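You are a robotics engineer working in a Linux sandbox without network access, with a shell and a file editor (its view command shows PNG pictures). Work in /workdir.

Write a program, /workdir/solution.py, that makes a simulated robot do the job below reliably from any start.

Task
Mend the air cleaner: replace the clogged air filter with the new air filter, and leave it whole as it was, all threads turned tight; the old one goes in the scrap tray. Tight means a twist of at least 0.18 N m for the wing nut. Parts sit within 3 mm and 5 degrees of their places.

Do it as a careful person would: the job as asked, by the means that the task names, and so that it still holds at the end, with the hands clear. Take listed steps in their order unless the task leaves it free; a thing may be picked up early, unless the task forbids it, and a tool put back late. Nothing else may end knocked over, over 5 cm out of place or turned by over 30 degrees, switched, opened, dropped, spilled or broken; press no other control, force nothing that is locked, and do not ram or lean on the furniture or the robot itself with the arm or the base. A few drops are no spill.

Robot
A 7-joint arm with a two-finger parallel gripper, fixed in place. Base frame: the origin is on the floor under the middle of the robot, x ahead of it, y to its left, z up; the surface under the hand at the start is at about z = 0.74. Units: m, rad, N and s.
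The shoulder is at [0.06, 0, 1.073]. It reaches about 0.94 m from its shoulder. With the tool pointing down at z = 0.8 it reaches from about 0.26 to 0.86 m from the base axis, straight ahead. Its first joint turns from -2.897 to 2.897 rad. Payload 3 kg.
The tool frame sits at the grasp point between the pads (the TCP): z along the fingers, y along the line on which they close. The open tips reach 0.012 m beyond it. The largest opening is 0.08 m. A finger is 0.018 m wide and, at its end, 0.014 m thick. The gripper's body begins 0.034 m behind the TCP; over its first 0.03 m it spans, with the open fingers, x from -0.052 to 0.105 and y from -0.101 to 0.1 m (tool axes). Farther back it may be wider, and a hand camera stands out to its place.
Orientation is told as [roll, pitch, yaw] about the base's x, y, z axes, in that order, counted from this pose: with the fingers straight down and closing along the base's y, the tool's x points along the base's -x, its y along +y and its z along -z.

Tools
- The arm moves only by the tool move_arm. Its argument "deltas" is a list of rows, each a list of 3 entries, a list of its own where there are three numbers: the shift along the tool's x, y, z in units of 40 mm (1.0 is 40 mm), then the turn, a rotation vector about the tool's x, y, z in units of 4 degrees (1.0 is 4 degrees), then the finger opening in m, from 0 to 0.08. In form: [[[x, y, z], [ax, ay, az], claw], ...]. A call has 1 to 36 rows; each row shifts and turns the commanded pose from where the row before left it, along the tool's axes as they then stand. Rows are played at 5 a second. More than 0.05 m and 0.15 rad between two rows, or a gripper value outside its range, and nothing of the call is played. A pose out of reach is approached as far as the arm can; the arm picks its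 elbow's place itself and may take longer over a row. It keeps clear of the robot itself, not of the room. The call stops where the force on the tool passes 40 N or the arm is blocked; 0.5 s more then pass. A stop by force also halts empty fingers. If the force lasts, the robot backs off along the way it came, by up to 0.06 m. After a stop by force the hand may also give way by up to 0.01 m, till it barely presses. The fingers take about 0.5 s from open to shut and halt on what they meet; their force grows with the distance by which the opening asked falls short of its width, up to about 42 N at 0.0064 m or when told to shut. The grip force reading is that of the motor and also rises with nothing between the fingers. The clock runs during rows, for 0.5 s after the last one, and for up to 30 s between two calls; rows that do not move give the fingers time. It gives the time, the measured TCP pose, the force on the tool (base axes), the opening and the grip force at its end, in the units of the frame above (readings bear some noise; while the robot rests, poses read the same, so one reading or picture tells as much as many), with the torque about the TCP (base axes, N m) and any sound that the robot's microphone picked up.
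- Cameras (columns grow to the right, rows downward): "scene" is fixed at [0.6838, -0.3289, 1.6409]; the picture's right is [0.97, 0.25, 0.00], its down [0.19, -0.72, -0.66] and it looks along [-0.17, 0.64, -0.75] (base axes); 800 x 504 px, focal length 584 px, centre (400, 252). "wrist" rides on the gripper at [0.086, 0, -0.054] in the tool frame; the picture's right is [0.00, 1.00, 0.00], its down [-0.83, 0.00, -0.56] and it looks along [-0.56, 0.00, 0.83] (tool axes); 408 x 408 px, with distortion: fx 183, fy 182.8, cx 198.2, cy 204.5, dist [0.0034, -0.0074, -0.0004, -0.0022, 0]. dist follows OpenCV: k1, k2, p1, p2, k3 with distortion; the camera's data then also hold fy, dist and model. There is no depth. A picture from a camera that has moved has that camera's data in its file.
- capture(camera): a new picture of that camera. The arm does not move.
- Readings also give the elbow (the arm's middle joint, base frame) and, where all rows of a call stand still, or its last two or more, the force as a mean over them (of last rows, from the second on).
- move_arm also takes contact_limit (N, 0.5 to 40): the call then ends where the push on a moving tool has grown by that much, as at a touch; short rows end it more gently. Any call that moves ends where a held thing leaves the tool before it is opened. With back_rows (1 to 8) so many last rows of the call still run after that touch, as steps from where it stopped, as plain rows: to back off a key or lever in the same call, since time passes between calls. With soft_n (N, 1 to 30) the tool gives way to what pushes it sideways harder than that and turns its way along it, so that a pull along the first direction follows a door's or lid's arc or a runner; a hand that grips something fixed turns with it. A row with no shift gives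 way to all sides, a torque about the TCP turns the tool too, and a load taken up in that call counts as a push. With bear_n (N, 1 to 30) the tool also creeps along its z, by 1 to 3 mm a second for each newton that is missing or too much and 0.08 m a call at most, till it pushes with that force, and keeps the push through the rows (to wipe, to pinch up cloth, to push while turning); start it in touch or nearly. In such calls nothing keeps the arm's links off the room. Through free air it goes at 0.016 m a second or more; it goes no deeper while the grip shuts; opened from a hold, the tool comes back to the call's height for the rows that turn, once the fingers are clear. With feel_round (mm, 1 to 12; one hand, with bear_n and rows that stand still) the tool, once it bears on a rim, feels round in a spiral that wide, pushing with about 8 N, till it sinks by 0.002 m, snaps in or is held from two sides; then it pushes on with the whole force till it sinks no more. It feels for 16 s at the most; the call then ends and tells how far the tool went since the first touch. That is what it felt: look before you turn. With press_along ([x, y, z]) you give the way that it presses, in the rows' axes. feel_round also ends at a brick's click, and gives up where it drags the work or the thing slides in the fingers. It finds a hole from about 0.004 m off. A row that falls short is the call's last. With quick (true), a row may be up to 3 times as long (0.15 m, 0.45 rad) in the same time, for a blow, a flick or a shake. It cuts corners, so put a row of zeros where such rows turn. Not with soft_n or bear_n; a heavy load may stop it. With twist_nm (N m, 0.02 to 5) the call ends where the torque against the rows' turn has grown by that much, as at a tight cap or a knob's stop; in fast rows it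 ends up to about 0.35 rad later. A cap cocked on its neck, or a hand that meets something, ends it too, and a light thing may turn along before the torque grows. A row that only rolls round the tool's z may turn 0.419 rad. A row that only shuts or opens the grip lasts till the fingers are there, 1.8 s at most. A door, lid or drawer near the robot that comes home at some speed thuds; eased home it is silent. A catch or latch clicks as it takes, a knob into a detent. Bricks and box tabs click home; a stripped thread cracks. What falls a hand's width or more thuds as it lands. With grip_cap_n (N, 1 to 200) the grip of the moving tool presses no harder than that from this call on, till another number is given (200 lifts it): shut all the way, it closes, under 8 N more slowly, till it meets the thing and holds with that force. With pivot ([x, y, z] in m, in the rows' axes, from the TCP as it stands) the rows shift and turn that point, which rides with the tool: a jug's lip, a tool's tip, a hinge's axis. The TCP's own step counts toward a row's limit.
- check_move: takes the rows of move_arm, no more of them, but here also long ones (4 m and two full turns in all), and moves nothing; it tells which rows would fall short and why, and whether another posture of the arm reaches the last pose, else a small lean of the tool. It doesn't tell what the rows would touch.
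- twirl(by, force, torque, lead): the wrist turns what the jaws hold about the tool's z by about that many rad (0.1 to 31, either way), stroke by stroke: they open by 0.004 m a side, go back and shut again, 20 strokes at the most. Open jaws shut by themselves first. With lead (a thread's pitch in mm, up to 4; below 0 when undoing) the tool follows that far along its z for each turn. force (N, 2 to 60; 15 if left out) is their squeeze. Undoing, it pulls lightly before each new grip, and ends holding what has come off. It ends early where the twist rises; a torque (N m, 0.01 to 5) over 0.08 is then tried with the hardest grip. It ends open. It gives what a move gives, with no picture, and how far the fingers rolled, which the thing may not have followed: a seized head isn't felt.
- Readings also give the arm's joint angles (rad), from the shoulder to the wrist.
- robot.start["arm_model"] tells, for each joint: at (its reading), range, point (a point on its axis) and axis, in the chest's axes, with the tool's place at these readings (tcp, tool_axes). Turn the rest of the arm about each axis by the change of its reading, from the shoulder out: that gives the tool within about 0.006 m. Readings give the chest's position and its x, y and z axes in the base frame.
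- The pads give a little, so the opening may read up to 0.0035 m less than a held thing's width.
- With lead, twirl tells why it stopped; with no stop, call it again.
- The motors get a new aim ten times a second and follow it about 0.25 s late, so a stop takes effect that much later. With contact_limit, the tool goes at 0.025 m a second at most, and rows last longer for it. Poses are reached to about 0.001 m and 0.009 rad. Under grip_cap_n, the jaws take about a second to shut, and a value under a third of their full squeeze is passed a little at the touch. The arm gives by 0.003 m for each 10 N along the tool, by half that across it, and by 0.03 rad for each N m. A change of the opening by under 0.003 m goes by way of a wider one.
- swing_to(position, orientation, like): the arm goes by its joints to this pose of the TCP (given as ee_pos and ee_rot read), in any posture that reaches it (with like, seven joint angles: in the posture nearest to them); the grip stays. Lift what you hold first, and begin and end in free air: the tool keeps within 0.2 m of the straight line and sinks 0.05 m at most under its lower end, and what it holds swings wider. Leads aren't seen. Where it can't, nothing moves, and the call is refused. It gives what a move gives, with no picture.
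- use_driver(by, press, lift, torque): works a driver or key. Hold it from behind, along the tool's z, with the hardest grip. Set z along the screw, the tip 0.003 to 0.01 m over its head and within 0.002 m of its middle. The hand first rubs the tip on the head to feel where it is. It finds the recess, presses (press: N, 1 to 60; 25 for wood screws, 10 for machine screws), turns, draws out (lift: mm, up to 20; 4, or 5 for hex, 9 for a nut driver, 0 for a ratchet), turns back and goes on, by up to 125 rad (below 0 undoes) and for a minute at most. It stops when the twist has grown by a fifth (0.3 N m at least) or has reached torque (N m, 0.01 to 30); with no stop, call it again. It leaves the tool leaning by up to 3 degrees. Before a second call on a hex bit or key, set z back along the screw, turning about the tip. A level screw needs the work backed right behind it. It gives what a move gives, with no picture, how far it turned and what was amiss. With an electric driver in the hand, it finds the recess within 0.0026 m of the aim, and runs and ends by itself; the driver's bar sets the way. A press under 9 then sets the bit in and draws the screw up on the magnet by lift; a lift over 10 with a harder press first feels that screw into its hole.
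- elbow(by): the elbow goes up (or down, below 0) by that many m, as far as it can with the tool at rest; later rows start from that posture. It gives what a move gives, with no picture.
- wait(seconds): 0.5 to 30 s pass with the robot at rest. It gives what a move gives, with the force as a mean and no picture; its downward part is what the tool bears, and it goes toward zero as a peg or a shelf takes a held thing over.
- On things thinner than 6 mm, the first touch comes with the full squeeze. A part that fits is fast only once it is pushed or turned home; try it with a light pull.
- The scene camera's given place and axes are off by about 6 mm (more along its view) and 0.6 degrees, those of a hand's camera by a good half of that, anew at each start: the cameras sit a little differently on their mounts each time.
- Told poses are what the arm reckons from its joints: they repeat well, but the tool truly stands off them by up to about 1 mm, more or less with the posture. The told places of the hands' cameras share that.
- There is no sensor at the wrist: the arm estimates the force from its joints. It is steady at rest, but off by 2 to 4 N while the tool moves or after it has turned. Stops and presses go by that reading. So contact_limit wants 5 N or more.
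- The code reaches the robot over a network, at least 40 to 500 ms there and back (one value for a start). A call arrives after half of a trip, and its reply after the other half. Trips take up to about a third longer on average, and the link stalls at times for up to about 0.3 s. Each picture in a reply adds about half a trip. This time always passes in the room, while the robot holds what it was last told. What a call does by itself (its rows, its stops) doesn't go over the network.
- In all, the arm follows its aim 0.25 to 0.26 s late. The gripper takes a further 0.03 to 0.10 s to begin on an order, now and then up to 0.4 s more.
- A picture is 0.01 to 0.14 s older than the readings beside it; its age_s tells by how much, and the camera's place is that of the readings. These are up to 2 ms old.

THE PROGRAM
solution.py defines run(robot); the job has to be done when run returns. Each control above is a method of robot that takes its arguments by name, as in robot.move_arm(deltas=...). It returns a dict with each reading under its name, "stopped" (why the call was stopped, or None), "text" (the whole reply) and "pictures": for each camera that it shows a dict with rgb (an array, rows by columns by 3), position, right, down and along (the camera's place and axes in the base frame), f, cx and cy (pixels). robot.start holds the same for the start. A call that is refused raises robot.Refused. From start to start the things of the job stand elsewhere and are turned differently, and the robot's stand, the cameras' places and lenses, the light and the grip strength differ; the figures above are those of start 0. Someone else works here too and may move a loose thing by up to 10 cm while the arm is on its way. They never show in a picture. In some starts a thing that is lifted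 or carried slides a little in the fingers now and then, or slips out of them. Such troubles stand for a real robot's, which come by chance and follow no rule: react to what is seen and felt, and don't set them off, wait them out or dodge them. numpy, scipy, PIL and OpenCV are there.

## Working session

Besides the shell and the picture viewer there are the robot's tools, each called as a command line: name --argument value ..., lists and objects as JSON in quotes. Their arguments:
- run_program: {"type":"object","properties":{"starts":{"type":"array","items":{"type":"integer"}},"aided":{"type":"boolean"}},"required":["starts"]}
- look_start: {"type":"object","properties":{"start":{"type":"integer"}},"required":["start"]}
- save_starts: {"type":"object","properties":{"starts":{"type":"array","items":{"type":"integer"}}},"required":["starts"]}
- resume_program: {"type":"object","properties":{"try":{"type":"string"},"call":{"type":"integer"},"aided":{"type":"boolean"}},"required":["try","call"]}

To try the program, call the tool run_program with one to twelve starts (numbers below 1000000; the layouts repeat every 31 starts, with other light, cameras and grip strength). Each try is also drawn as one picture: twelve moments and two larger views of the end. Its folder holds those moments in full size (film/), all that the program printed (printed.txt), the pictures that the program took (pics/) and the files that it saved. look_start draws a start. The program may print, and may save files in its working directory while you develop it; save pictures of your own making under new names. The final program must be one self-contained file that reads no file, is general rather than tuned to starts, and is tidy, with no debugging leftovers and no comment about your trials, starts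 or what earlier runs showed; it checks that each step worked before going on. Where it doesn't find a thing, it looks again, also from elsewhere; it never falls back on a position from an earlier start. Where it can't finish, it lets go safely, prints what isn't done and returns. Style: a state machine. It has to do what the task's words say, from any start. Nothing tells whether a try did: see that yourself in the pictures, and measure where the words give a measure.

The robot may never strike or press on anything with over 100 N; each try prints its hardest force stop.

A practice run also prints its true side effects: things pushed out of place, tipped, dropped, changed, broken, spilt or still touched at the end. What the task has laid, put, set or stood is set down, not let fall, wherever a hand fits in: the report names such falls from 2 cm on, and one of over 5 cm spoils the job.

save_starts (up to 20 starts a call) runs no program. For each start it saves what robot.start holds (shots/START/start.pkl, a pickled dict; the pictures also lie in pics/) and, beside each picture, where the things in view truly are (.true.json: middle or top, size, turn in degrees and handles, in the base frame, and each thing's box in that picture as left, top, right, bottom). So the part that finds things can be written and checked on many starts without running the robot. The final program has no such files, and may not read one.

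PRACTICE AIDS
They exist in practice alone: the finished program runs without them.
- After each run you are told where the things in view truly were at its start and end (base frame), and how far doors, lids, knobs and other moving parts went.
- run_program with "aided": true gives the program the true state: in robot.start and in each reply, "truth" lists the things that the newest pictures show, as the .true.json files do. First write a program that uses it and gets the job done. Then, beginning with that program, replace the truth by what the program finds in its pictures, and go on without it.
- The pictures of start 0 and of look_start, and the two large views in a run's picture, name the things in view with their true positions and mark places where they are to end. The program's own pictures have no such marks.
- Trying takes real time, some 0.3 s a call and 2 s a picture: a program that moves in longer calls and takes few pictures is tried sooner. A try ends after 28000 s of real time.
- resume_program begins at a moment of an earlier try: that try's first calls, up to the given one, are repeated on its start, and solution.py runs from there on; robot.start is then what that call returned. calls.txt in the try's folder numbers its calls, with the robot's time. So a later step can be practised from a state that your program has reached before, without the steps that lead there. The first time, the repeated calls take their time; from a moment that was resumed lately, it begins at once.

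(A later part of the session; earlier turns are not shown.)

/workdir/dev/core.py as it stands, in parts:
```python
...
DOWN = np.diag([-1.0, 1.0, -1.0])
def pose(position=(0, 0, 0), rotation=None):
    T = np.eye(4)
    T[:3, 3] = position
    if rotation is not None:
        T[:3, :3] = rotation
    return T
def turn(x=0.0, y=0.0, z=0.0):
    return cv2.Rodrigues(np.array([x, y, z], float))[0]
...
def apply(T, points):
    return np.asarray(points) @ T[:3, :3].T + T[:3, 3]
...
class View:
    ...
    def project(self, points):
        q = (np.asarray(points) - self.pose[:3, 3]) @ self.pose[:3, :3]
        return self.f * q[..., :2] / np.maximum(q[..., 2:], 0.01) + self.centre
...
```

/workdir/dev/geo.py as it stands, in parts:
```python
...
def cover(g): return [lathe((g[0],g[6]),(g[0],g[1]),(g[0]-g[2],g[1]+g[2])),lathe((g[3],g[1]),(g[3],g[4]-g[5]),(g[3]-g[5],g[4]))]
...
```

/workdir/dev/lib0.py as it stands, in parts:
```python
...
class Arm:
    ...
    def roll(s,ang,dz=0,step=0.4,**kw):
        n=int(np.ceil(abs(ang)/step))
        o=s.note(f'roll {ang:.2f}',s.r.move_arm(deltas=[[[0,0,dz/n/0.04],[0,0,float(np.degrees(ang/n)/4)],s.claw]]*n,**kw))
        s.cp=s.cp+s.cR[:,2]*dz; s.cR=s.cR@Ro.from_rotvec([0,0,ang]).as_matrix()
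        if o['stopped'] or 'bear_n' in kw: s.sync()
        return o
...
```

```bash
cd /workdir && cat > dev/data.py <<'E'
import pickle,json,numpy as np
np.set_printoptions(precision=3,suppress=True,linewidth=220)
def shot(s):
    st=pickle.load(open(f'shots/{s}/start.pkl','rb'))
    tr={}
    for c in ('scene','wrist'):
        for t in json.load(open(f'shots/{s}/pics/000_{c}.true.json'))['things']: tr[t['name']]=t
    return st,tr
E
cat > dev/leaf.py <<'E'
import sys; sys.path.insert(0,'dev')
from core import *
from data import *
ims=[]
for s in range(31):
    st,tr=shot(s); c=tr['air cleaner cover']; E=pose([*c['centre'][:2],.74],turn(z=np.radians(c['yaw'])));I=np.linalg.inv(E)
    l=tr['air cleaner leaflet']; L=pose([*l['centre'][:2],.74],turn(z=np.radians(l['yaw'])))
    f=tr['new air filter']; t=tr['scrap tray']
    print(s,'leaf',apply(I,l['centre'])[:2],(l['yaw']-c['yaw']+180)%360-180,l['size'],'filt',apply(I,f['centre'])[:2],'filt in leaf',apply(np.linalg.inv(L),f['centre'])[:2],'tray',apply(I,t['centre'])[:2],(t['yaw']-c['yaw']+180)%360-180,'base',I[:2,3])
    if s in (2,4,10,11,25,26):
        v=View(st['pictures']['scene']); im=v.rgb[...,::-1].astype(np.uint8).copy()
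        q=np.array([[-.21,-.0965,0],[.21,-.0965,0],[.21,0,.265],[-.21,0,.265]])
        cv2.polylines(im,[v.project(apply(L,q)).round().astype(np.int32)],True,(0,255,0))
        ims.append(im)
cv2.imwrite('dev/a.png',np.vstack([np.hstack(ims[i:i+2]) for i in (0,2,4)]))
E
python dev/leaf.py
```

```text
Traceback (most recent call last):
  File "/workdir/dev/leaf.py", line 7, in <module>
    l=tr['air cleaner leaflet']; L=pose([*l['centre'][:2],.74],turn(z=np.radians(l['yaw'])))
      ~~^^^^^^^^^^^^^^^^^^^^^^^
KeyError: 'air cleaner leaflet'
```

View /workdir/dev/a.png

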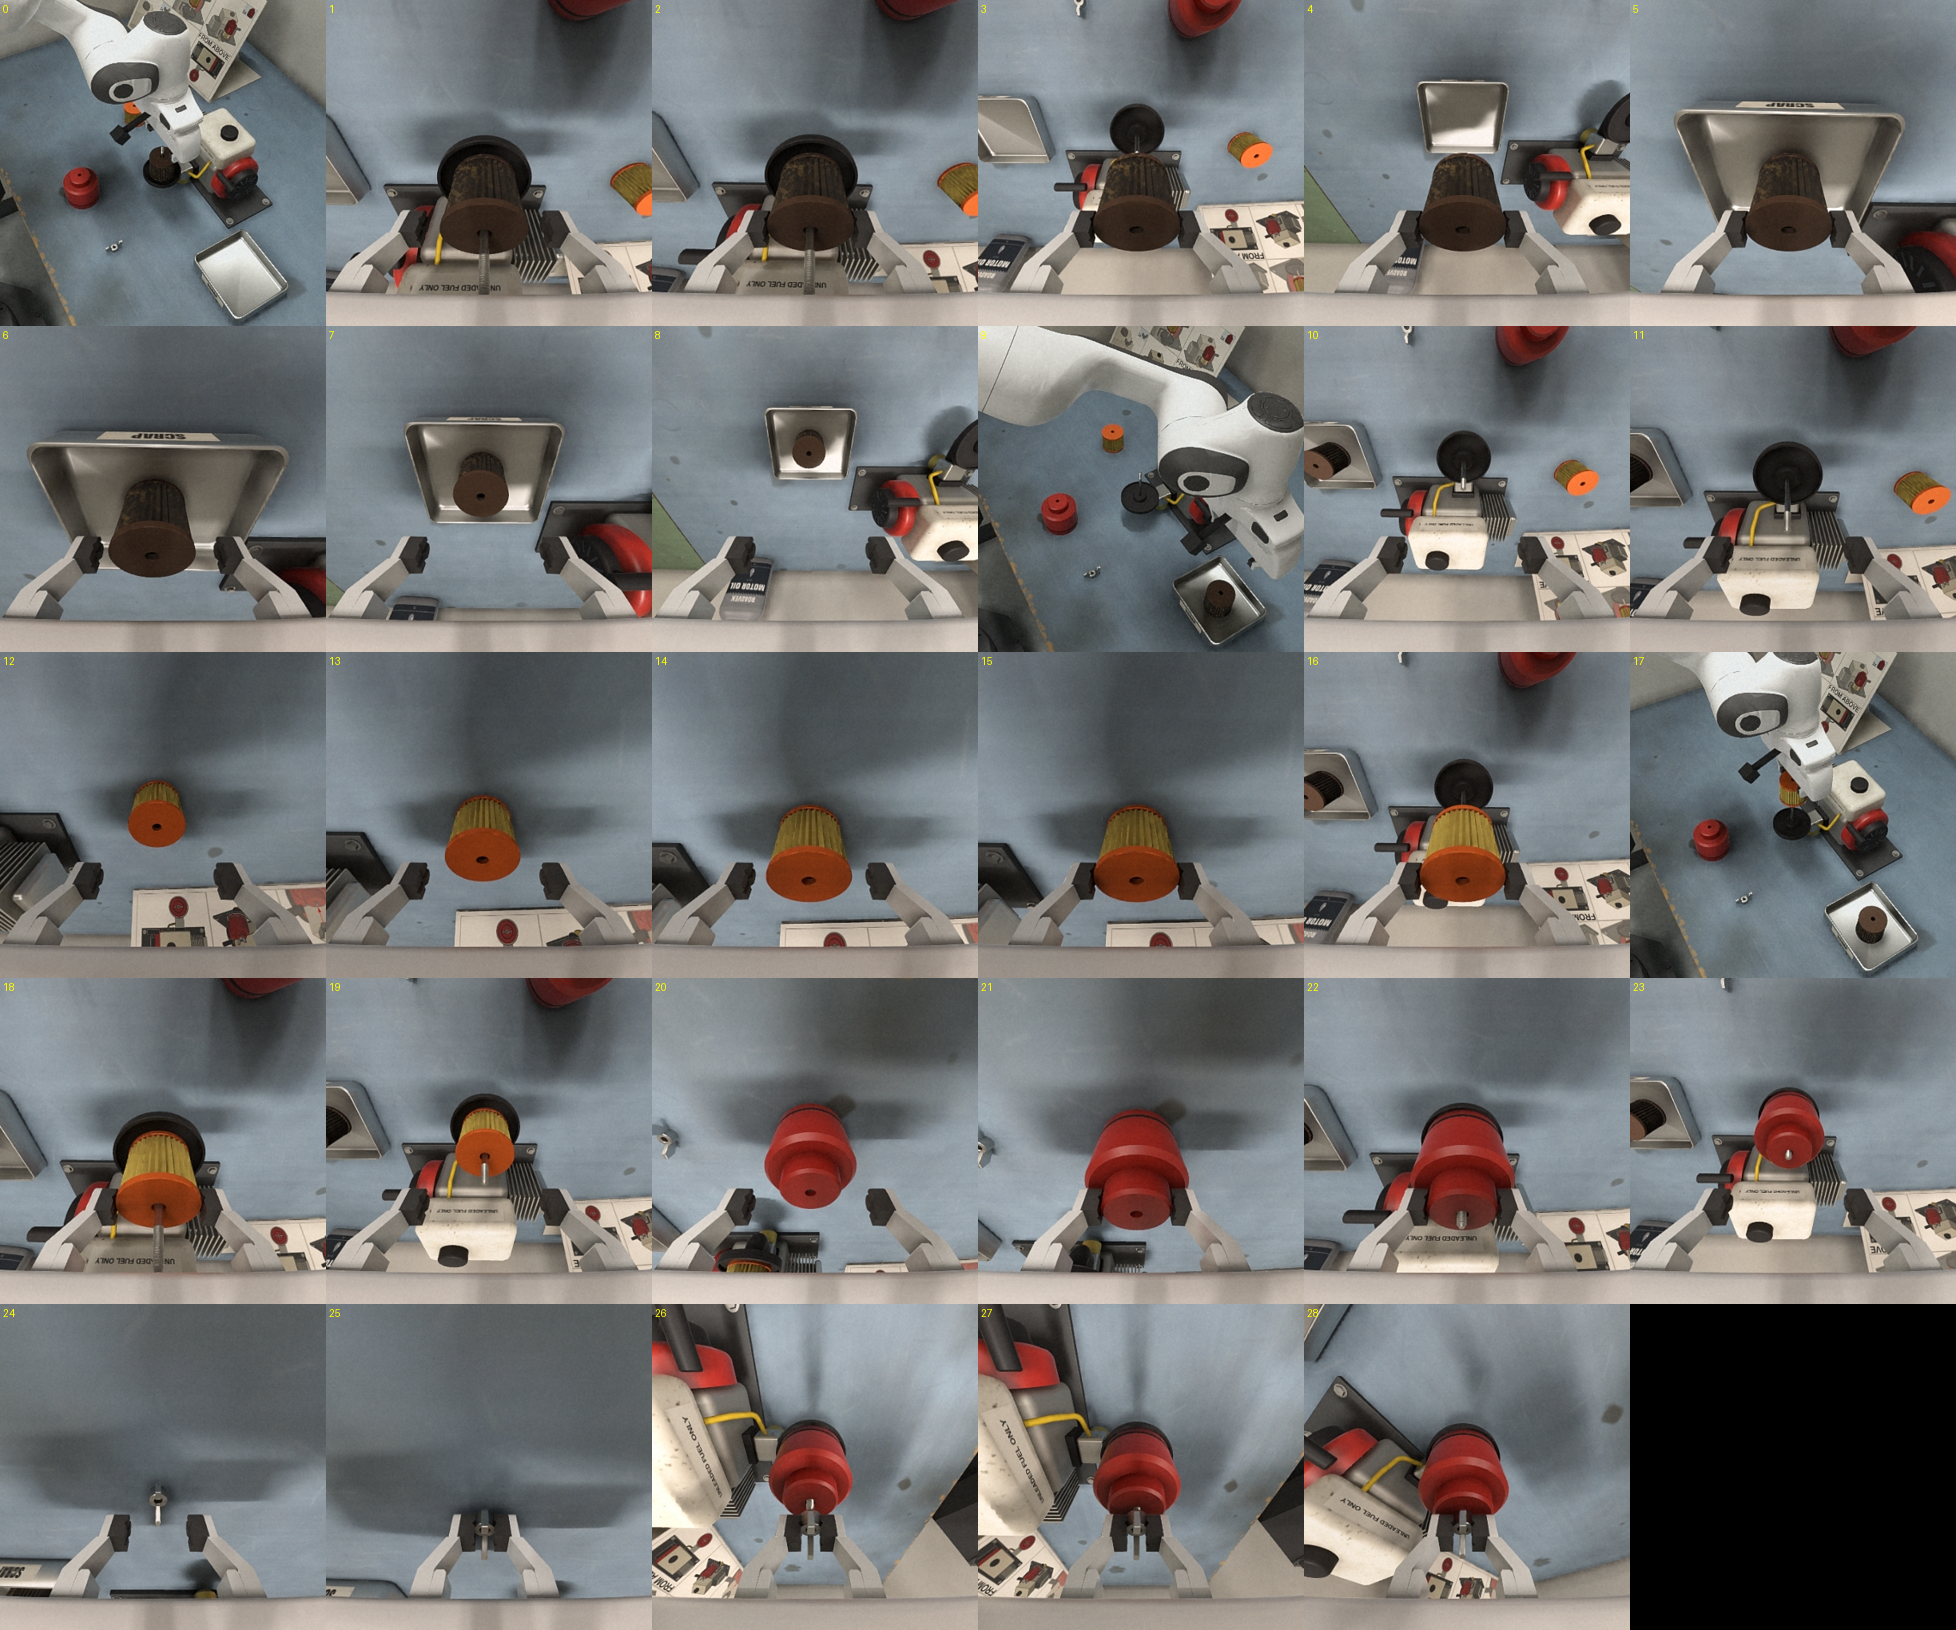

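```bash
cd /workdir && cat > dev/leaf.py <<'E'
import sys; sys.path.insert(0,'dev')
from core import *
from data import *
ims=[]
for s in range(31):
    st,tr=shot(s); c=tr['air cleaner cover']; E=pose([*c['centre'][:2],.74],turn(z=np.radians(c['yaw'])));I=np.linalg.inv(E)
    f=tr.get('new air filter'); t=tr['scrap tray']
    print(s,'filt',f and apply(I,f['centre'])[:2],'tray',apply(I,t['centre'])[:2],(t['yaw']-c['yaw']+180)%360-180,'base',I[:2,3],end=' ')
    l=tr.get('air cleaner leaflet')
    if not l: print(); continue
    L=pose([*l['centre'][:2],.74],turn(z=np.radians(l['yaw'])))
    print('leaf',apply(I,l['centre'])[:2],(l['yaw']-c['yaw']+180)%360-180,l['size'],'filt in leaf',f and apply(np.linalg.inv(L),f['centre'])[:2])
    if len(ims)<4:
        v=View(st['pictures']['scene']); im=v.rgb[...,::-1].astype(np.uint8).copy()
        q=np.array([[-.21,-.0965,0],[.21,-.0965,0],[.21,0,.265],[-.21,0,.265]])
        cv2.polylines(im,[v.project(apply(L,q)).round().astype(np.int32)],True,(0,255,0))
        ims.append(im[:330,250:700])
cv2.imwrite('dev/a.png',np.vstack([np.hstack(ims[i:i+2]) for i in (0,2)]))
E
python dev/leaf.py
```

```text
0 filt [-0.231  0.057] tray [0.26  0.025] 0.0 base [-0.187 -0.578] Traceback (most recent call last):
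  File "/workdir/dev/leaf.py", line 7, in <module>
    f=tr.get('new air filter'); t=tr['scrap tray']
                                  ~~^^^^^^^^^^^^^^
KeyError: 'scrap tray'
```

```bash
cd /workdir && sed -i "s/t=tr\['scrap tray'\]/t=tr.get('scrap tray') or dict(tr['scrap'],centre=tr['scrap']['top'])/" dev/leaf.py && python dev/leaf.py
```

```text
0 filt [-0.231  0.057] tray [0.26  0.025] 0.0 base [-0.187 -0.578] 
1 filt [-0.16  -0.088] tray [0.26  0.025] 0.0 base [-0.237 -0.578] 
2 filt [-0.189  0.094] tray [ 0.086 -0.025] -99.0 base [-0.187 -0.578] 
3 filt [0.112 0.   ] tray [0.26  0.025] 0.0 base [-0.137 -0.578] 
4 filt [-0.153 -0.103] tray [ 0.023 -0.061] -177.0 base [-0.287 -0.578] 
5 filt [-0.217  0.092] tray [-0.026 -0.088] -130.0 base [-0.287 -0.678] 
6 filt [-0.204  0.011] tray [0.26  0.025] 0.0 base [-0.137 -0.628] 
7 filt [-0.308  0.001] tray [0.26  0.025] 0.0 base [-0.137 -0.578] 
8 filt [-0.123  0.011] tray [0.26  0.025] 0.0 base [-0.187 -0.578] 
9 filt [-0.117 -0.009] tray [0.26  0.025] 0.0 base [-0.187 -0.528] 
10 filt [-0.066  0.003] tray [0.26  0.025] 0.0 base [-0.237 -0.578] 
11 filt [-0.282  0.053] tray [0.26  0.025] 0.0 base [-0.238 -0.628] 
12 filt [-0.014 -0.121] tray [0.26  0.025] 0.0 base [-0.137 -0.628] 
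13 filt [-0.138  0.005] tray [0.26  0.025] 0.0 base [-0.287 -0.528] 
14 filt [-0.141 -0.006] tray [0.26  0.025] 0.0 base [-0.187 -0.578] 
15 filt [-0.173  0.003] tray [0.26  0.025] 0.0 base [-0.137 -0.628] 
16 filt [-0.033 -0.18 ] tray [0.26  0.025] 0.0 base [-0.187 -0.528] 
17 filt [-0.26   0.093] tray [0.26  0.025] 0.0 base [-0.187 -0.678] 
18 filt [-0.143 -0.023] tray [0.26  0.025] 0.0 base [-0.187 -0.528] 
19 filt [-0.103 -0.044] tray [0.26  0.025] 0.0 base [-0.137 -0.578] 
20 filt [-0.129 -0.03 ] tray [ 0.037 -0.092] -22.0 base [-0.237 -0.678] 
21 filt [-0.252 -0.09 ] tray [-0.033 -0.062] 135.0 base [-0.287 -0.578] 
22 filt [-0.125  0.002] tray [0.26  0.025] 0.0 base [-0.237 -0.628] 
23 filt [-0.066 -0.006] tray [ 0.098 -0.011] -164.0 base [-0.137 -0.578] 
24 filt [ 0.055 -0.145] tray [0.26  0.025] 0.0 base [-0.237 -0.628] 
25 filt [-0.342  0.064] tray [0.26  0.025] 0.0 base [-0.287 -0.578] leaf [-0.309  0.279] -20.0 [0.42, 0.193, 0.265] filt in leaf [ 0.043 -0.213]
26 filt [-0.168  0.016] tray [0.26  0.025] 0.0 base [-0.137 -0.578] 
27 filt [-0.248 -0.019] tray [0.26  0.025] 0.0 base [-0.237 -0.578] 
28 filt [-0.222 -0.048] tray [0.26  0.025] 0.0 base [-0.137 -0.628] 
29 filt [-0.223  0.037] tray [0.26  0.025] 0.0 base [-0.187 -0.678] 
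30 filt [-0.004 -0.131] tray [0.26  0.025] 0.0 base [-0.187 -0.628] Traceback (most recent call last):
  File "/workdir/dev/leaf.py", line 18, in <module>
    cv2.imwrite('dev/a.png',np.vstack([np.hstack(ims[i:i+2]) for i in (0,2)]))
                                       ~~~~~~~~~^^^^^^^^^^^^
    return _nx.concatenate(arrs, 1, dtype=dtype, casting=casting)
           ~~~~~~~~~~~~~~~^^^^^^^^^^^^^^^^^^^^^^^^^^^^^^^^^^^^^^^
ValueError: need at least one array to concatenate
```

View /workdir/dev/a.png

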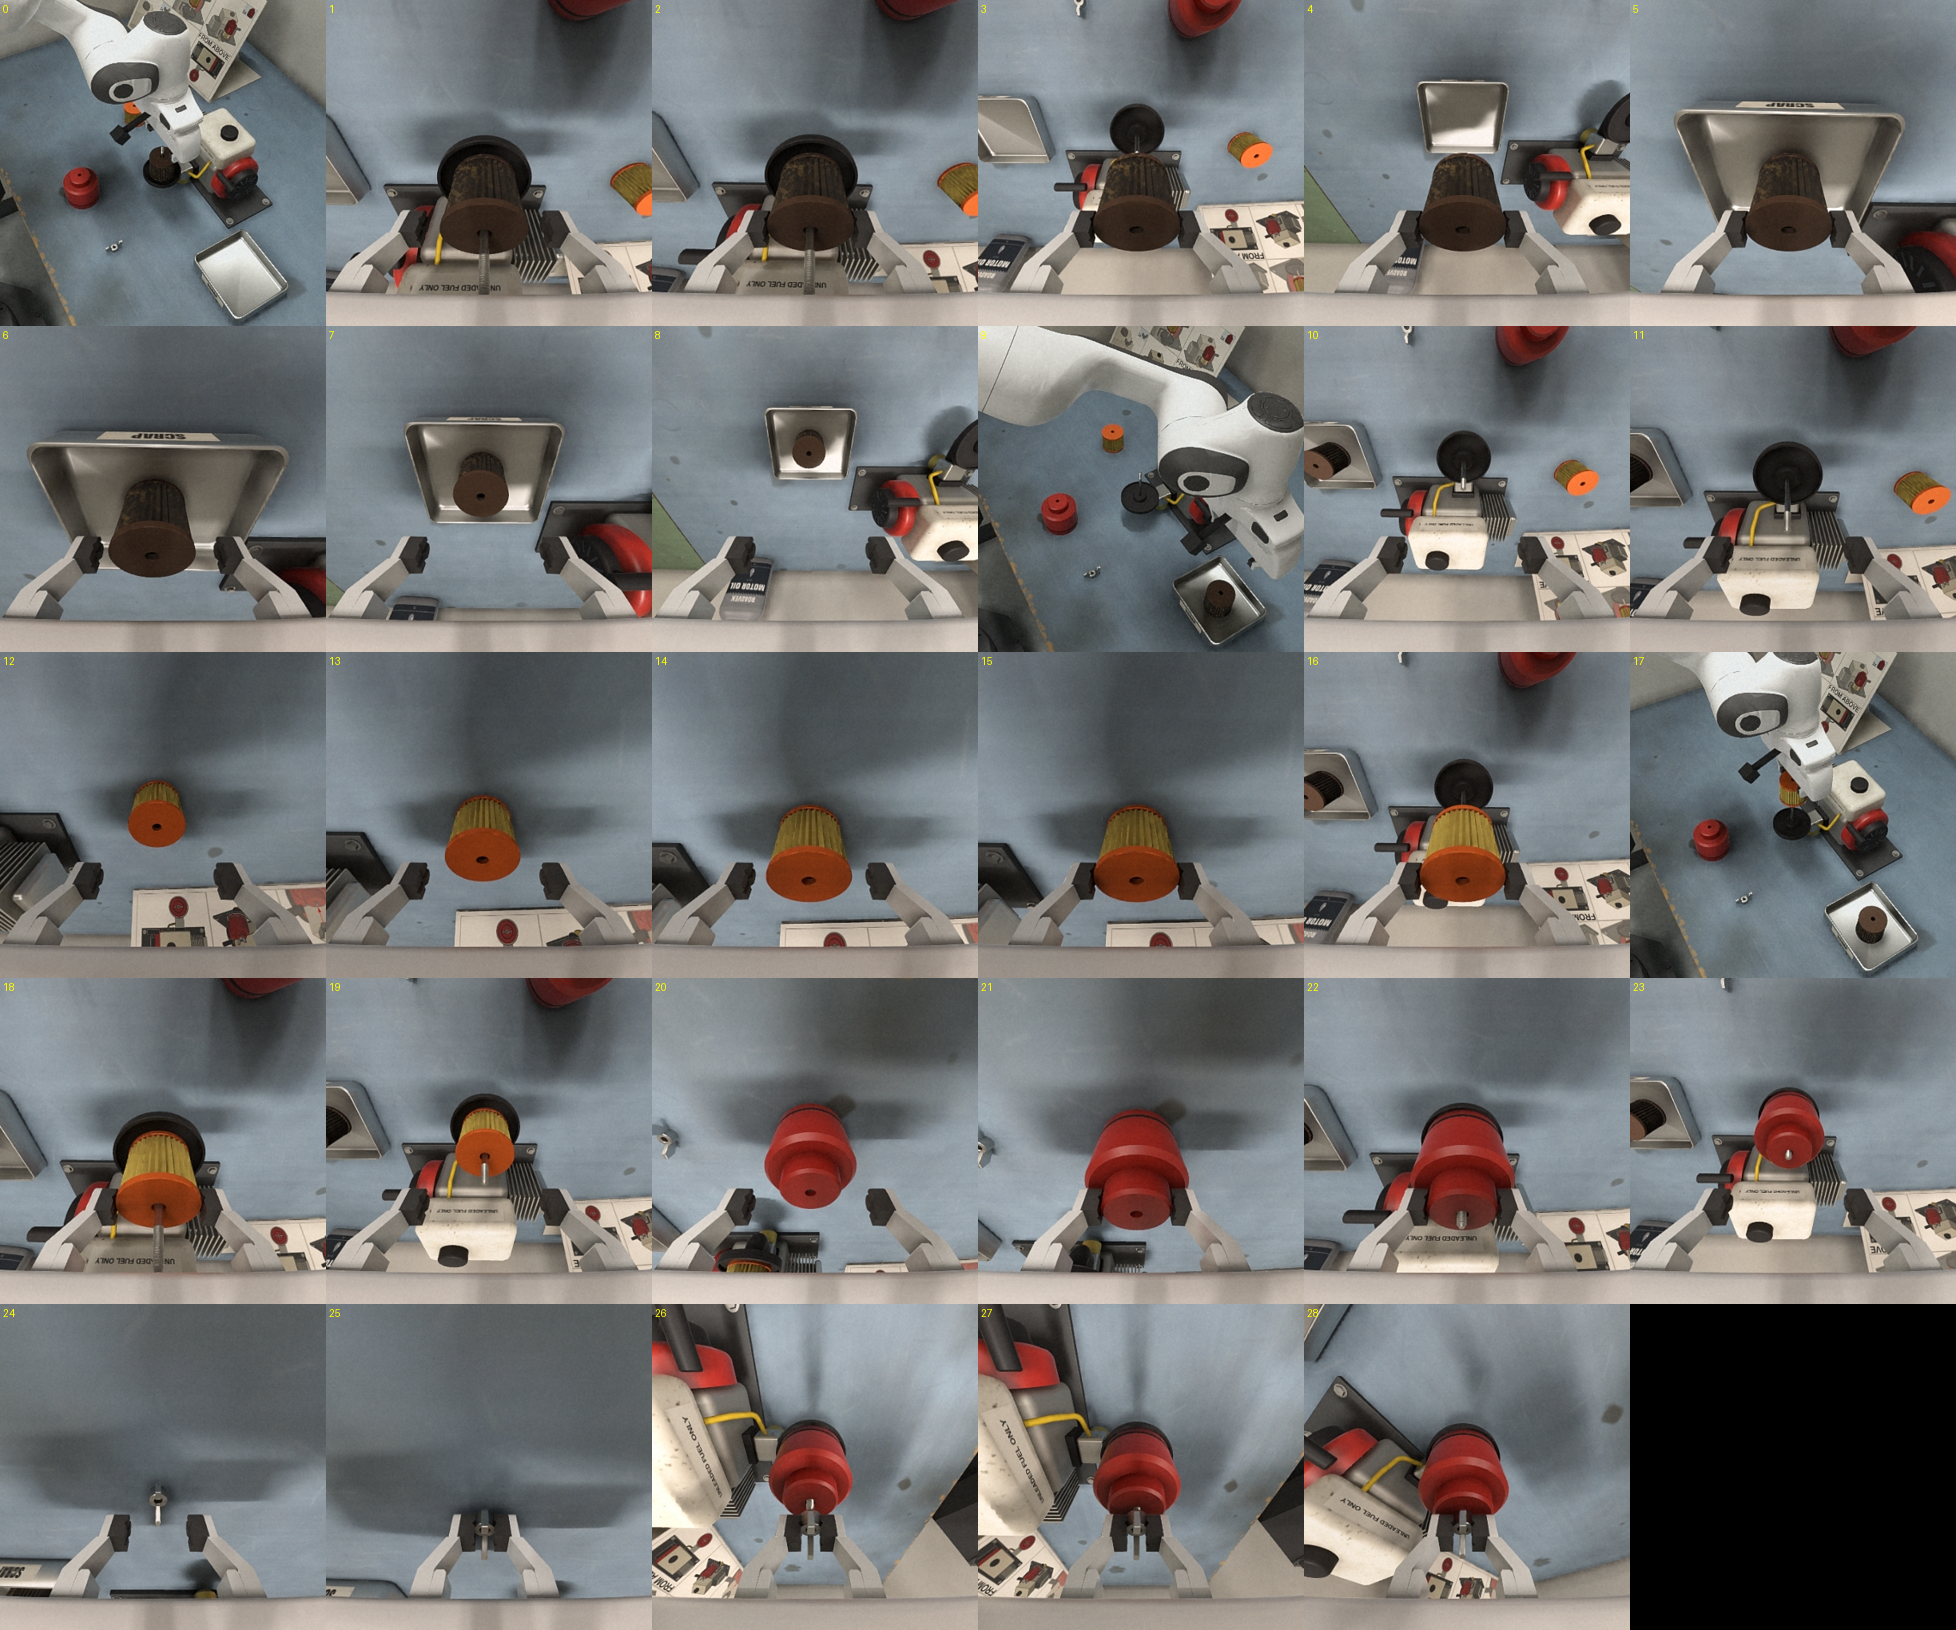

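```bash
mkdir -p /workdir/src && cd /workdir && cat > src/p1.py <<'E'
"""Replaces the filter of a small engine's air cleaner.

A state machine takes off the wing nut and the cover, puts the clogged filter in the scrap tray, fits the new
filter and the cover, and runs the nut down tight. Each state first looks where its part is, so it can be entered
again after a slip or after somebody has moved a thing. Poses are 4 x 4 matrices in the base frame (m, rad).
"""
from dataclasses import dataclass
from itertools import product

import cv2
import numpy as np
from numpy.linalg import inv, norm
from scipy.optimize import least_squares
from scipy.spatial.transform import Rotation


class Trouble(Exception):
    """A step has not worked."""


# ---------------------------------------------------------------------------------------------------- geometry

DOWN = np.diag([-1.0, 1.0, -1.0])


def pose(position=(0, 0, 0), rotation=np.eye(3)):
    T = np.eye(4)
    T[:3, :3], T[:3, 3] = rotation, position
    return T


def turn(x=0.0, y=0.0, z=0.0):
    return cv2.Rodrigues(np.array([x, y, z], float))[0]


def moved(T, x=0.0, y=0.0, z=0.0):
    return pose((x, y, z)) @ T


def apply(T, points):
    return np.asarray(points) @ T[:3, :3].T + T[:3, 3]


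def wrap(angle, period=2 * np.pi):
    return (angle + period / 2) % period - period / 2


def bearing(vector):
    return np.arctan2(vector[1], vector[0])


def heading(yaw):
    return np.array([np.cos(yaw), np.sin(yaw), 0.0])


def apart(A, B):
    """Level distance between two poses."""
    return norm(A[:2, 3] - B[:2, 3])


def tilt(T):
    return np.arccos(np.clip(T[2, 2], -1, 1))


def lathe(*rings, sides=48):
    """Points on rings, given as (radius, height), about the z axis."""
    a = np.linspace(0, 2 * np.pi, sides, endpoint=False)
    return np.vstack([np.c_[r * np.cos(a), r * np.sin(a), np.full(sides, h)] for r, h in rings])


def grid(*axes):
    return np.stack(np.meshgrid(*axes, indexing="ij"), -1).reshape(-1, len(axes)).astype(float)


def span(low, high, step):
    return np.linspace(low, high, int(np.ceil((high - low) / step - 1e-6)) + 1)


def border(x, y, z, step):
    """Points round a level rectangle."""
    return np.vstack([grid(span(*x, step), y, [z]), grid(x, span(*y, step)[1:-1], [z])])


# ------------------------------------------------------------------------------------------------ things' shapes

BENCH = 0.74
SEAT = BENCH + 0.075
STUD_TIP = SEAT + 0.086
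THREAD_PITCH = 0.001


@dataclass(frozen=True, eq=False)
class Part:
    """A part that goes on the stud. Its frame is in the middle of its foot, with z along its bore."""
    name: str
    colour: str
    pieces: tuple        # convex pieces, each as its corners
    radius: float
    height: float
    seat: float          # height of its foot when fitted
    grip_width: float
    grip_height: float   # of the TCP over its foot
    squeeze: float


WING = np.array([(x, y, z) for x, z in ((0.006, 0.001), (0.012, 0.004), (0.019, 0.012), (0.019, 0.021),
                                        (0.013, 0.021), (0.006, 0.011)) for y in (-0.0017, 0.0017)])
NUT_SHAPE = (lathe((0.0068, 0), (0.0068, 0.0105), sides=16), WING, WING * [-1, 1, 1])
COVER_SHAPE = (lathe((0.038, 0), (0.038, 0.056), (0.034, 0.06)), lathe((0.023, 0.056), (0.023, 0.075), (0.021, 0.077)))
FILTER_SHAPE = (lathe((0.028, 0), (0.028, 0.052)),)

NUT = Part("wing nut", "steel", NUT_SHAPE, 0.019, 0.021, SEAT + 0.077, 0.0125, 0.015, 200)
COVER = Part("cover", "red", COVER_SHAPE, 0.038, 0.077, SEAT, 0.0455, 0.074, 30)
OLD_FILTER = Part("clogged filter", "brown", FILTER_SHAPE, 0.028, 0.052, SEAT, 0.0555, 0.0535, 20)
NEW_FILTER = Part("new filter", "orange", FILTER_SHAPE, 0.028, 0.052, SEAT, 0.0555, 0.0535, 20)

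# Solids are (x range, y range, z range, radius by which the plan is widened).
# The engine's frame is on the bench under the stud, with y towards the block and x towards the fan.
ENGINE_SOLIDS = (
    ((0, 0), (0, 0), (0.08, 0.161), 0.004),                # stud
    ((0, 0), (0, 0), (0.069, 0.081), 0.0425),              # base of the air cleaner
    ((0, 0), (0, 0.07), (0.01, 0.07), 0.02),               # elbow and carburettor
    ((0.02, 0.05), (0.06, 0.087), (0.03, 0.11), 0.003),    # fuel hose
    ((-0.1, 0.16), (0.075, 0.2), (0, 0.006), 0),           # foot plate
    ((-0.037, 0.086), (0.087, 0.187), (0, 0.156), 0),      # block and tank
    ((0.042, 0.042), (0.137, 0.137), (0.15, 0.168), 0.019),  # fuel cap
    ((-0.092, -0.037), (0.097, 0.177), (0.03, 0.1), 0),    # fins
    ((-0.105, -0.09), (0.11, 0.164), (0.04, 0.092), 0),    # cylinder head
    ((0.07, 0.118), (0.083, 0.191), (0, 0.114), 0),        # fan housing
    ((0.085, 0.143), (0.088, 0.102), (0.092, 0.116), 0),   # starter handle
)
TRAY_X, TRAY_Y, TRAY_RIM, TRAY_FLOOR = 0.075, 0.065, 0.032, 0.004
TRAY_SOLIDS = tuple(wall for s in (-1, 1) for wall in (
    ((s * TRAY_X, s * TRAY_X), (-TRAY_Y, TRAY_Y), (0, TRAY_RIM), 0.002),
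    ((-TRAY_X, TRAY_X), (s * TRAY_Y, s * TRAY_Y), (0, TRAY_RIM), 0.002)))
# The leaflet's frame is in the middle of its front foot; it leans back along y.
LEAFLET_X, LEAFLET_TOP, LEAFLET_LEAN = 0.21, 0.265, 0.364
LEAFLET_SOLIDS = tuple(((-LEAFLET_X, LEAFLET_X), (LEAFLET_LEAN * z, 0.19 - LEAFLET_LEAN * z), (z, z + 0.055), 0)
                       for z in np.arange(0, LEAFLET_TOP, 0.055))


def leaflet_face(xs, zs):
    points = grid(xs, [0], zs)
    points[:, 1] = LEAFLET_LEAN * points[:, 2]
    return points


# A pattern lists (points, colour, weight): the points should show that colour, or not show it if the weight is below 0.
ENGINE_PATTERN = (
    (border((-0.028, 0.078), (0.095, 0.18), 0.155, 0.02), "pale", 1),
    (grid([0.088, 0.096], [0.09, 0.1], [0.05, 0.07]), "red", 0.5),
    *((border((-0.1 + d, 0.16 - d), (0.075 + d, 0.2 - d), 0.006, 0.015), "blue", -np.sign(d))
      for d in (-0.008, -0.003, 0.003, 0.008)))
TRAY_PATTERN = (
    (grid([-0.04, 0, 0.04], [-0.035, 0, 0.035], [TRAY_RIM]), "blue", -0.5),
    *((border((d - TRAY_X, TRAY_X - d), (d - TRAY_Y, TRAY_Y - d), TRAY_RIM, 0.025), "blue", -np.sign(d))
      for d in (-0.012, -0.003, 0.003, 0.012)))
LEAFLET_PATTERN = (
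    (leaflet_face(span(-0.2, 0.2, 0.04), [0.006, 0.02]), "blue", -1),
    (leaflet_face([-0.202, 0.202], [0.01, 0.03, 0.05]), "blue", -0.5),
    (leaflet_face([-0.22, 0.22], [0, 0.01, 0.02]), "blue", 0.5),
    (grid(span(-0.2, 0.2, 0.04), [-0.02, -0.006], [0]), "blue", 1),
    (leaflet_face(span(-0.17, 0.17, 0.07), span(0.04, 0.23, 0.05)), "print", 1))
WING_RIDGE = np.array([(s * x, 0, z) for s in (-1, 1) for x, z in (
    (0.009, 0.015), (0.011, 0.018), (0.013, 0.021), (0.0155, 0.021), (0.018, 0.021))])
WINGS_ON_COVER_PATTERN = tuple((WING_RIDGE + [0, y, 0], "red", 1 if abs(y) > 0.002 else -1)
                               for y in (-0.0032, -0.001, 0, 0.001, 0.0032))
E
cat > src/p2.py <<'E'


# ------------------------------------------------------------------------------------------------------ vision

def blur(image, sigma):
    return cv2.GaussianBlur(image, (0, 0), sigma)


def sample(image, px):
    """Bilinear lookup at pixel positions of any shape; 0 outside the picture."""
    rows = np.asarray(px, np.float32).reshape(-1, px.shape[-2], 2) if px.size else ()
    values = [cv2.remap(image, rows[i:i + 30000], None, cv2.INTER_LINEAR) for i in range(0, len(rows), 30000)]
    return np.concatenate(values or [[]]).reshape(px.shape[:-1] + image.shape[2:])


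def fingers(opening):
    """The two fingers as convex pieces in the tool frame."""
    tip = grid([-0.01, 0.01], [0, 0.015], [-0.01, 0.012])
    root = np.vstack([tip[tip[:, 2] < 0], grid([-0.012, 0.012], [0.002, 0.031], [-0.036])])
    return [(piece + [0, opening / 2, 0]) * [1, side, 1] for piece in (tip, root) for side in (-1, 1)]


class View:
    """An undistorted picture with its camera's pose and its colour maps (1 yes, -1 no, 0 can't tell)."""

    def __init__(self, picture, mount=np.eye(4), tool=None, opening=0.0):
        f, cx, cy = picture["f"], picture["cx"], picture["cy"]
        rgb = np.asarray(picture["rgb"], np.float32)
        if "dist" in picture:
            lens, ideal = (np.array([[f, 0, cx], [0, fy, cy], [0, 0, 1]]) for fy in (picture.get("fy", f), f))
            lookup = cv2.initUndistortRectifyMap(lens, np.asarray(picture["dist"], float), None, ideal,
                                                 rgb.shape[1::-1], cv2.CV_32FC1)
            rgb = cv2.remap(rgb, *lookup, cv2.INTER_LINEAR, borderMode=cv2.BORDER_REPLICATE)
        axes = Rotation.from_matrix(np.c_[picture["right"], picture["down"], picture["along"]]).as_matrix()
        self.f, self.centre = f, np.array([cx, cy]) - 0.5
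        self.told = pose(picture["position"], axes)
        self.pose = self.told @ mount
        self.visible = np.ones(rgb.shape[:2], np.float32)
        if tool is None:
            pixels = rgb[::4, ::4].reshape(-1, 3) + 1
            order = np.argsort(pixels[:, 2] / pixels[:, 0])
            white = np.median(pixels[order[len(order) // 7:len(order) // 3]], 0)
        else:
            palm = grid([-0.02, 0.021], [-0.1, 0.1], [-0.06, -0.036])
            self.visible -= self.silhouette(fingers(opening) + [palm], tool, margin=3)
            white = np.median(rgb[-8:].reshape(-1, 3), 0) + 1
        self.rgb = rgb * (white.mean() / white)
        self.colours, self.contrasts = self.colour_maps()

    def colour_maps(self):
        """Per colour, the map that tells it and the map in which its edges are placed."""
        r, g, b = cv2.split(blur(self.rgb, 0.7))
        warm, yellow = np.log((r + 8) / (g + 8)), np.log((g + 8) / (b + 8))
        blue = -warm - yellow
        light = np.log((r + g + b) / 3 + 8)
        bench = blue > 0.15
        light -= np.median(light[bench] if bench.any() else light)
        scores = {
            "red": np.minimum(warm - 0.55, 0.42 * warm - yellow) / 0.15,
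            "orange": np.minimum(np.minimum(yellow - 0.33, yellow - 0.42 * warm), warm + 0.05) / 0.1,
            "brown": np.minimum.reduce([-blue - 0.04, 0.6 - warm, (-0.2 - light) / 2]) / 0.08,
            "blue": (blue - 0.11) / 0.08,
            "pale": np.minimum(light + 0.1, 0.25 - abs(blue + 0.12)) / 0.1,
            "print": (blur(abs(blur(light, 1) - blur(light, 3)), 6) - 0.03) / 0.02,
        }
        contrasts = {"red": r - 1.5 * g, "orange": 0.3 * r + g - 1.5 * b, "brown": -b}
        return {name: np.clip(score, -1, 1) for name, score in scores.items()}, contrasts

    def project(self, points):
        q = (np.asarray(points) - self.pose[:3, 3]) @ self.pose[:3, :3]
        return self.f * q[..., :2] / np.maximum(q[..., 2:], 0.01) + self.centre

    def at_height(self, px, z):
        """The point at height z that a pixel shows."""
        eye, ray = self.pose[:3, 3], self.pose[:3, :3] @ np.append((px - self.centre) / self.f, 1)
        return eye + ray * (z - eye[2]) / min(ray[2], -0.01)

    def scale(self, point):
        """Pixels to the metre at a point."""
        return self.f / max((point - self.pose[:3, 3]) @ self.pose[:3, 2], 0.01)

    def shows(self, colour, points):
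        return sample(self.colours[colour] * self.visible, self.project(points))

    def silhouette(self, pieces, T, margin=0):
        mask = np.zeros(self.visible.shape, np.uint8)
        for piece in pieces:
            cv2.fillConvexPoly(mask, cv2.convexHull(self.project(apply(T, piece)).round().astype(np.int32)), 1)
        return cv2.dilate(mask, np.ones((2 * margin + 1, 2 * margin + 1), np.uint8))

    def blobs(self, colour):
        """Middle and area of each patch of a colour."""
        mask = (blur(self.colours[colour], 1) * self.visible > 0).astype(np.uint8)
        _, _, stats, middles = cv2.connectedComponentsWithStats(mask)
        return zip(middles[1:], stats[1:, cv2.CC_STAT_AREA])

    def outline(self, part, T):
        """The visible outline of a part: points in its frame, their pixels and the outward normals there."""
        hulls = []
        for piece in part.pieces:
            px = self.project(apply(T, piece))
            order = cv2.convexHull(px.astype(np.float32), returnPoints=False)[:, 0]
            sides = np.roll(px[order], -1, 0) - px[order]
            lengths = norm(sides, axis=1) + 1e-9
            hulls.append((piece[order], px[order], sides[:, ::-1] * [1, -1] / lengths[:, None], lengths))
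        found = []
        for k, (corners, _, normals, lengths) in enumerate(hulls):
            ends = np.cumsum(lengths)
            along = np.linspace(0, ends[-1], int(np.clip(ends[-1] / 2, 12, 200)), endpoint=False)
            i = np.searchsorted(ends, along, side="right")
            left = ((ends[i] - along) / lengths[i])[:, None]
            points = corners[i] * left + np.roll(corners, -1, 0)[i] * (1 - left)
            px = self.project(apply(T, points))
            keep = sample(self.visible, px) > 0.99
            for _, other, other_normals, _ in hulls[:k] + hulls[k + 1:]:
                keep &= (px @ other_normals.T - (other * other_normals).sum(1)).max(1) > 0.5
            found.append((points[keep], px[keep], normals[i][keep]))
        return [np.vstack(column) for column in zip(*found)]

    def edges(self, part, T, reach):
        """The outline, with each pixel moved to the strongest edge within reach."""
        points, px, normals = self.outline(part, T)
        steps = np.arange(-reach - 1, reach + 1.01, 0.25)
        lines = px[:, None] + steps[:, None] * normals[:, None]
        values = sample(self.contrasts[part.colour], lines)
        fall = (values[:, :-8] - values[:, 8:]) * (sample(self.visible, lines)[:, 8:] > 0.99)
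        best = fall.argmax(1)
        keep = (fall.max(1) > 12) & (best > 0) & (best < fall.shape[1] - 1)
        return points[keep], (px + steps[4:-4][best][:, None] * normals)[keep], normals[keep]

    def support(self, part, T):
        """The share of a part's outline that has its colour inside and another outside."""
        _, px, normals = self.outline(part, T)
        scale = self.scale(T[:3, 3])
        step = normals * max(1.5, 0.002 * scale)
        colour = self.colours[part.colour]
        good = (sample(colour, px - step) > 0) & (sample(colour, px + step) < 0)
        return good.sum() / max(len(good), min(2 * part.radius * scale, 100), 10)


def fit(views, part, place, spread, reaches=(8, 4, 2)):
    """Fits a part's outline to the edges. place(x) is its pose; x is expected within about spread of 0."""
    spread = np.asarray(spread, float)
    x = np.zeros(len(spread))

    def misfit(x, matches):
        T = place(x * spread)
        return np.concatenate([x] + [((view.project(apply(T, points)) - px) * normals).sum(1)
                                     for view, (points, px, normals) in zip(views, matches)])

    for reach in reaches:
        T = place(x * spread)
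        matches = [view.edges(part, T, reach) for view in views]
        x = least_squares(misfit, x, loss="soft_l1", f_scale=0.5, ftol=1e-4, max_nfev=30, args=(matches,)).x
    return place(x * spread)


def fit_resting(view, part, guess):
    """Slides and turns a guess on its support until it fits the picture."""
    middle = apply(guess, (0, 0, part.height / 2))
    reach = max(4, 0.4 * part.radius * view.scale(middle))
    return fit([view], part, lambda x: pose(middle + (x[0], x[1], 0), turn(z=x[2])) @ moved(guess, *-middle),
               (0.02, 0.02, 0.3), (reach, reach / 2, 2))


def match(views, pattern, places):
    """How well (-1 to 1) the views show a pattern at each of the places (x, y, z, yaw)."""
    cos, sin = np.cos(places[:, 3:]), np.sin(places[:, 3:])
    total = 0
    for points, colour, weight in pattern:
        x, y, z = points.T
        world = np.stack([cos * x - sin * y, sin * x + cos * y, 0 * cos + z], -1) + places[:, None, :3]
        total += weight * sum(view.shows(colour, world).mean(1) for view in views)
    return total / len(views) / sum(abs(weight) for _, _, weight in pattern)


def search(views, pattern, middle, reach, yaws, step=0.02):
    """The pose within reach of a point at which a pattern matches best, from coarse to fine, and its score."""
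    shifts = span(-reach, reach, step)
    places = grid(shifts, shifts, [0], yaws) + [*middle, 0]
    cell = np.array([step * (reach > 0), step * (reach > 0), 0, yaws[1] - yaws[0]])
    around = np.unique(grid(*[(-1, 0, 1)] * 4) * cell, axis=0)
    for shrink, kept in ((2, 30), (3, 10), (5, 5), (8, 3), (16, 1)):
        best = places[np.argsort(-match(views, pattern, places))[:kept]]
        places = (best[:, None] + around / shrink).reshape(-1, 4)
    scores = match(views, pattern, places)
    best = places[scores.argmax()]
    return pose(best[:3], turn(z=best[3])), scores.max()


def find_closed_cleaner(view):
    """The best guess at the fitted cover's pose in one picture, and its support."""
    best = None, 0.0
    for px, area in view.blobs(COVER.colour):
        middle = view.at_height(px, SEAT + COVER.height / 2)
        if norm(middle[:2]) < 0.95 and 0.3 < area / (2 * COVER.radius * view.scale(middle)) ** 2 < 3:
            T = fit_resting(view, COVER, pose((*middle[:2], SEAT)))
            best = max(best, (T, view.support(COVER, T)), key=lambda found: found[1])
    return best


def calibrate(views, guess):
    """Fits the hand camera's mounting error and the cover's place to views of the fitted cover."""
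    def place(x):
        for view in views:
            view.pose = view.told @ pose(x[:3], turn(*x[3:6]))
        return moved(guess, x[6], x[7])

    T = fit(views, COVER_ABOVE_BASE, place, [0.0015] * 3 + [0.003] * 3 + [0.02] * 2, (14, 10, 5, 2.5, 2))
    return inv(views[0].told) @ views[0].pose, T
E
python - <<'E'
import re
p='/workdir/src/p1.py'; s=open(p).read()
s=s.replace("from dataclasses import dataclass","from dataclasses import dataclass, replace")
s=s.replace('''
# Solids are''','''COVER_ABOVE_BASE = replace(COVER, pieces=tuple(np.maximum(piece, [-1, -1, 0.011]) for piece in COVER_SHAPE))

# Solids are''')
open(p,'w').write(s)
E
cat > dev/load.py <<'E'
import sys,glob,types,time,pickle
sys.path.insert(0,'/workdir/dev')
from data import *
src=''.join(open(f).read() for f in sorted(glob.glob('/workdir/src/p*.py')))
open('/workdir/dev/prog.py','w').write(src)
from prog import *
def toolpose(r): return pose(r['ee_pos'],Rotation.from_euler('xyz',r['ee_rot']).as_matrix()@DOWN)
def yawof(T): return np.degrees(bearing(T[:3,0]))
def bgr(v): return np.clip(v.rgb[...,::-1],0,255).astype(np.uint8).copy()
def tile(ims,cols,out='/workdir/dev/a.png'):
    h=max(i.shape[0] for i in ims);w=max(i.shape[1] for i in ims)
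    M=np.zeros((h*((len(ims)+cols-1)//cols),w*cols,3),np.uint8)
    for k,i in enumerate(ims):
        if i.ndim==2: i=np.dstack([i]*3)
        M[k//cols*h:k//cols*h+i.shape[0],k%cols*w:k%cols*w+i.shape[1]]=i
    cv2.imwrite(out,M)
E
cat > dev/t1.py <<'E'
from load import *
for s in range(31):
    st,tr=shot(s); c=np.array(tr['air cleaner cover']['centre']); out=[]
    t0=time.time()
    for v in (View(st['pictures']['scene']),View(st['pictures']['wrist'],tool=toolpose(st),opening=.08)):
        T,sc=find_closed_cleaner(v); out.append((None if T is None else (T[:2,3]-c[:2])*1000,round(sc,2)))
        if T is not None and sc>.5:
            E,e=search([v],ENGINE_PATTERN,(*T[:2,3],BENCH),0,span(-np.pi,np.pi,0.05)); out.append((round(yawof(E)-tr['air cleaner cover']['yaw'],1),round(e,2)))
    print(s,*[f'{a} {b}' for a,b in out],round(time.time()-t0,2),sep=' | ')
E
OMP_NUM_THREADS=1 python dev/t1.py
```

```text
0 | [-10.687   8.482] 0.88 | -1.6 0.53 | [5.492 3.3  ] 0.7 | -0.1 0.52 | 0.14
1 | [ 5.755 10.426] 0.88 | -1.3 0.42 | [-0.847  4.171] 0.67 | 1.0 0.34 | 0.11
2 | [ 4.954 -5.649] 0.66 | -0.5 0.33 | [-1.108 -3.44 ] 0.48 | 0.07
3 | [ 1.156 -8.664] 0.92 | -0.4 0.5 | [ 1.408 -7.99 ] 0.38 | 0.1
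4 | [-3.064  4.779] 0.69 | 0.7 0.39 | [-9.093  1.977] 0.36 | 0.08
5 | [-8.841 -6.283] 0.83 | -0.6 0.4 | [0.981 2.614] 0.57 | 2.4 0.26 | 0.08
6 | [ -0.042 -38.937] 0.5 | [-5.543 -7.672] 0.36 | 0.06
7 | [-7.223  3.528] 1.0 | -0.2 0.53 | [ 2.305 -9.762] 0.55 | 2.1 0.44 | 0.1
8 | [ 1.589 -3.628] 0.87 | -0.1 0.38 | [-7.623 -3.489] 0.65 | -3.2 0.12 | 0.08
9 | [-5.344 11.285] 0.91 | -1.3 0.49 | [-6.487  2.134] 0.27 | 0.08
10 | [-10.268  -0.719] 0.58 | -2.3 0.35 | [-10.492  -6.963] 0.59 | 3.5 0.32 | 0.08
11 | [17.831 20.803] 0.93 | -1.4 0.44 | [-5.798 -1.821] 0.4 | 0.09
12 | [-3.069  3.135] 0.92 | -0.3 0.38 | [ 1.095 -1.412] 0.05 | 0.09
13 | [-3.651  2.44 ] 0.82 | 0.6 0.45 | [-5.394 -3.239] 0.47 | 0.08
14 | [  8.283 -15.847] 0.71 | 0.0 0.31 | [-4.878  0.654] 0.31 | 0.08
15 | [-7.982  1.507] 0.93 | -0.4 0.52 | [-11.561   5.117] 0.42 | 0.1
16 | [  1.271 -16.057] 0.59 | -0.1 0.38 | None 0.0 | 0.07
17 | [ 3.162 -7.146] 0.54 | -0.3 0.45 | [-2.139 -1.971] 0.31 | 0.08
18 | [15.269 -4.834] 0.62 | 1.0 0.38 | [ 0.523 -2.256] 0.48 | 0.07
19 | [-17.85   10.721] 0.81 | -2.8 0.39 | [-9.932  0.232] 0.21 | 0.08
20 | [10.721 -1.519] 0.91 | -1.0 0.44 | [-9.106 -1.223] 0.59 | -3.9 0.24 | 0.09
21 | [-4.078 -3.336] 0.85 | -0.8 0.35 | [-9.47  -4.833] 0.29 | 0.07
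22 | [8.404 7.41 ] 0.79 | 0.4 0.36 | None 0.0 | 0.07
23 | [ 7.466 -4.679] 0.83 | -0.1 0.29 | [ 4.34  -3.276] 0.96 | 0.3 0.18 | 0.08
24 | [-10.319  10.691] 0.9 | -1.2 0.5 | None 0.0 | 0.07
25 | [1.72  7.813] 0.85 | -0.7 0.59 | [-7.979 -0.827] 0.21 | 0.07
26 | [-10.166 -22.306] 0.49 | [0.134 4.538] 0.69 | 0.6 0.49 | 0.08
27 | [-5.689  0.708] 0.93 | 1.3 0.46 | [-9.085 -4.453] 0.32 | 0.08
28 | [ 13.695 -14.685] 0.32 | [-3.114 -2.804] 0.26 | 0.07
29 | [-7.848  7.062] 0.65 | -0.2 0.46 | [-8.236  3.911] 0.63 | -4.5 0.35 | 0.08
30 | [ 0.555 -6.677] 0.79 | -1.0 0.41 | [ 2.088 -1.917] 0.43 | 0.08
```

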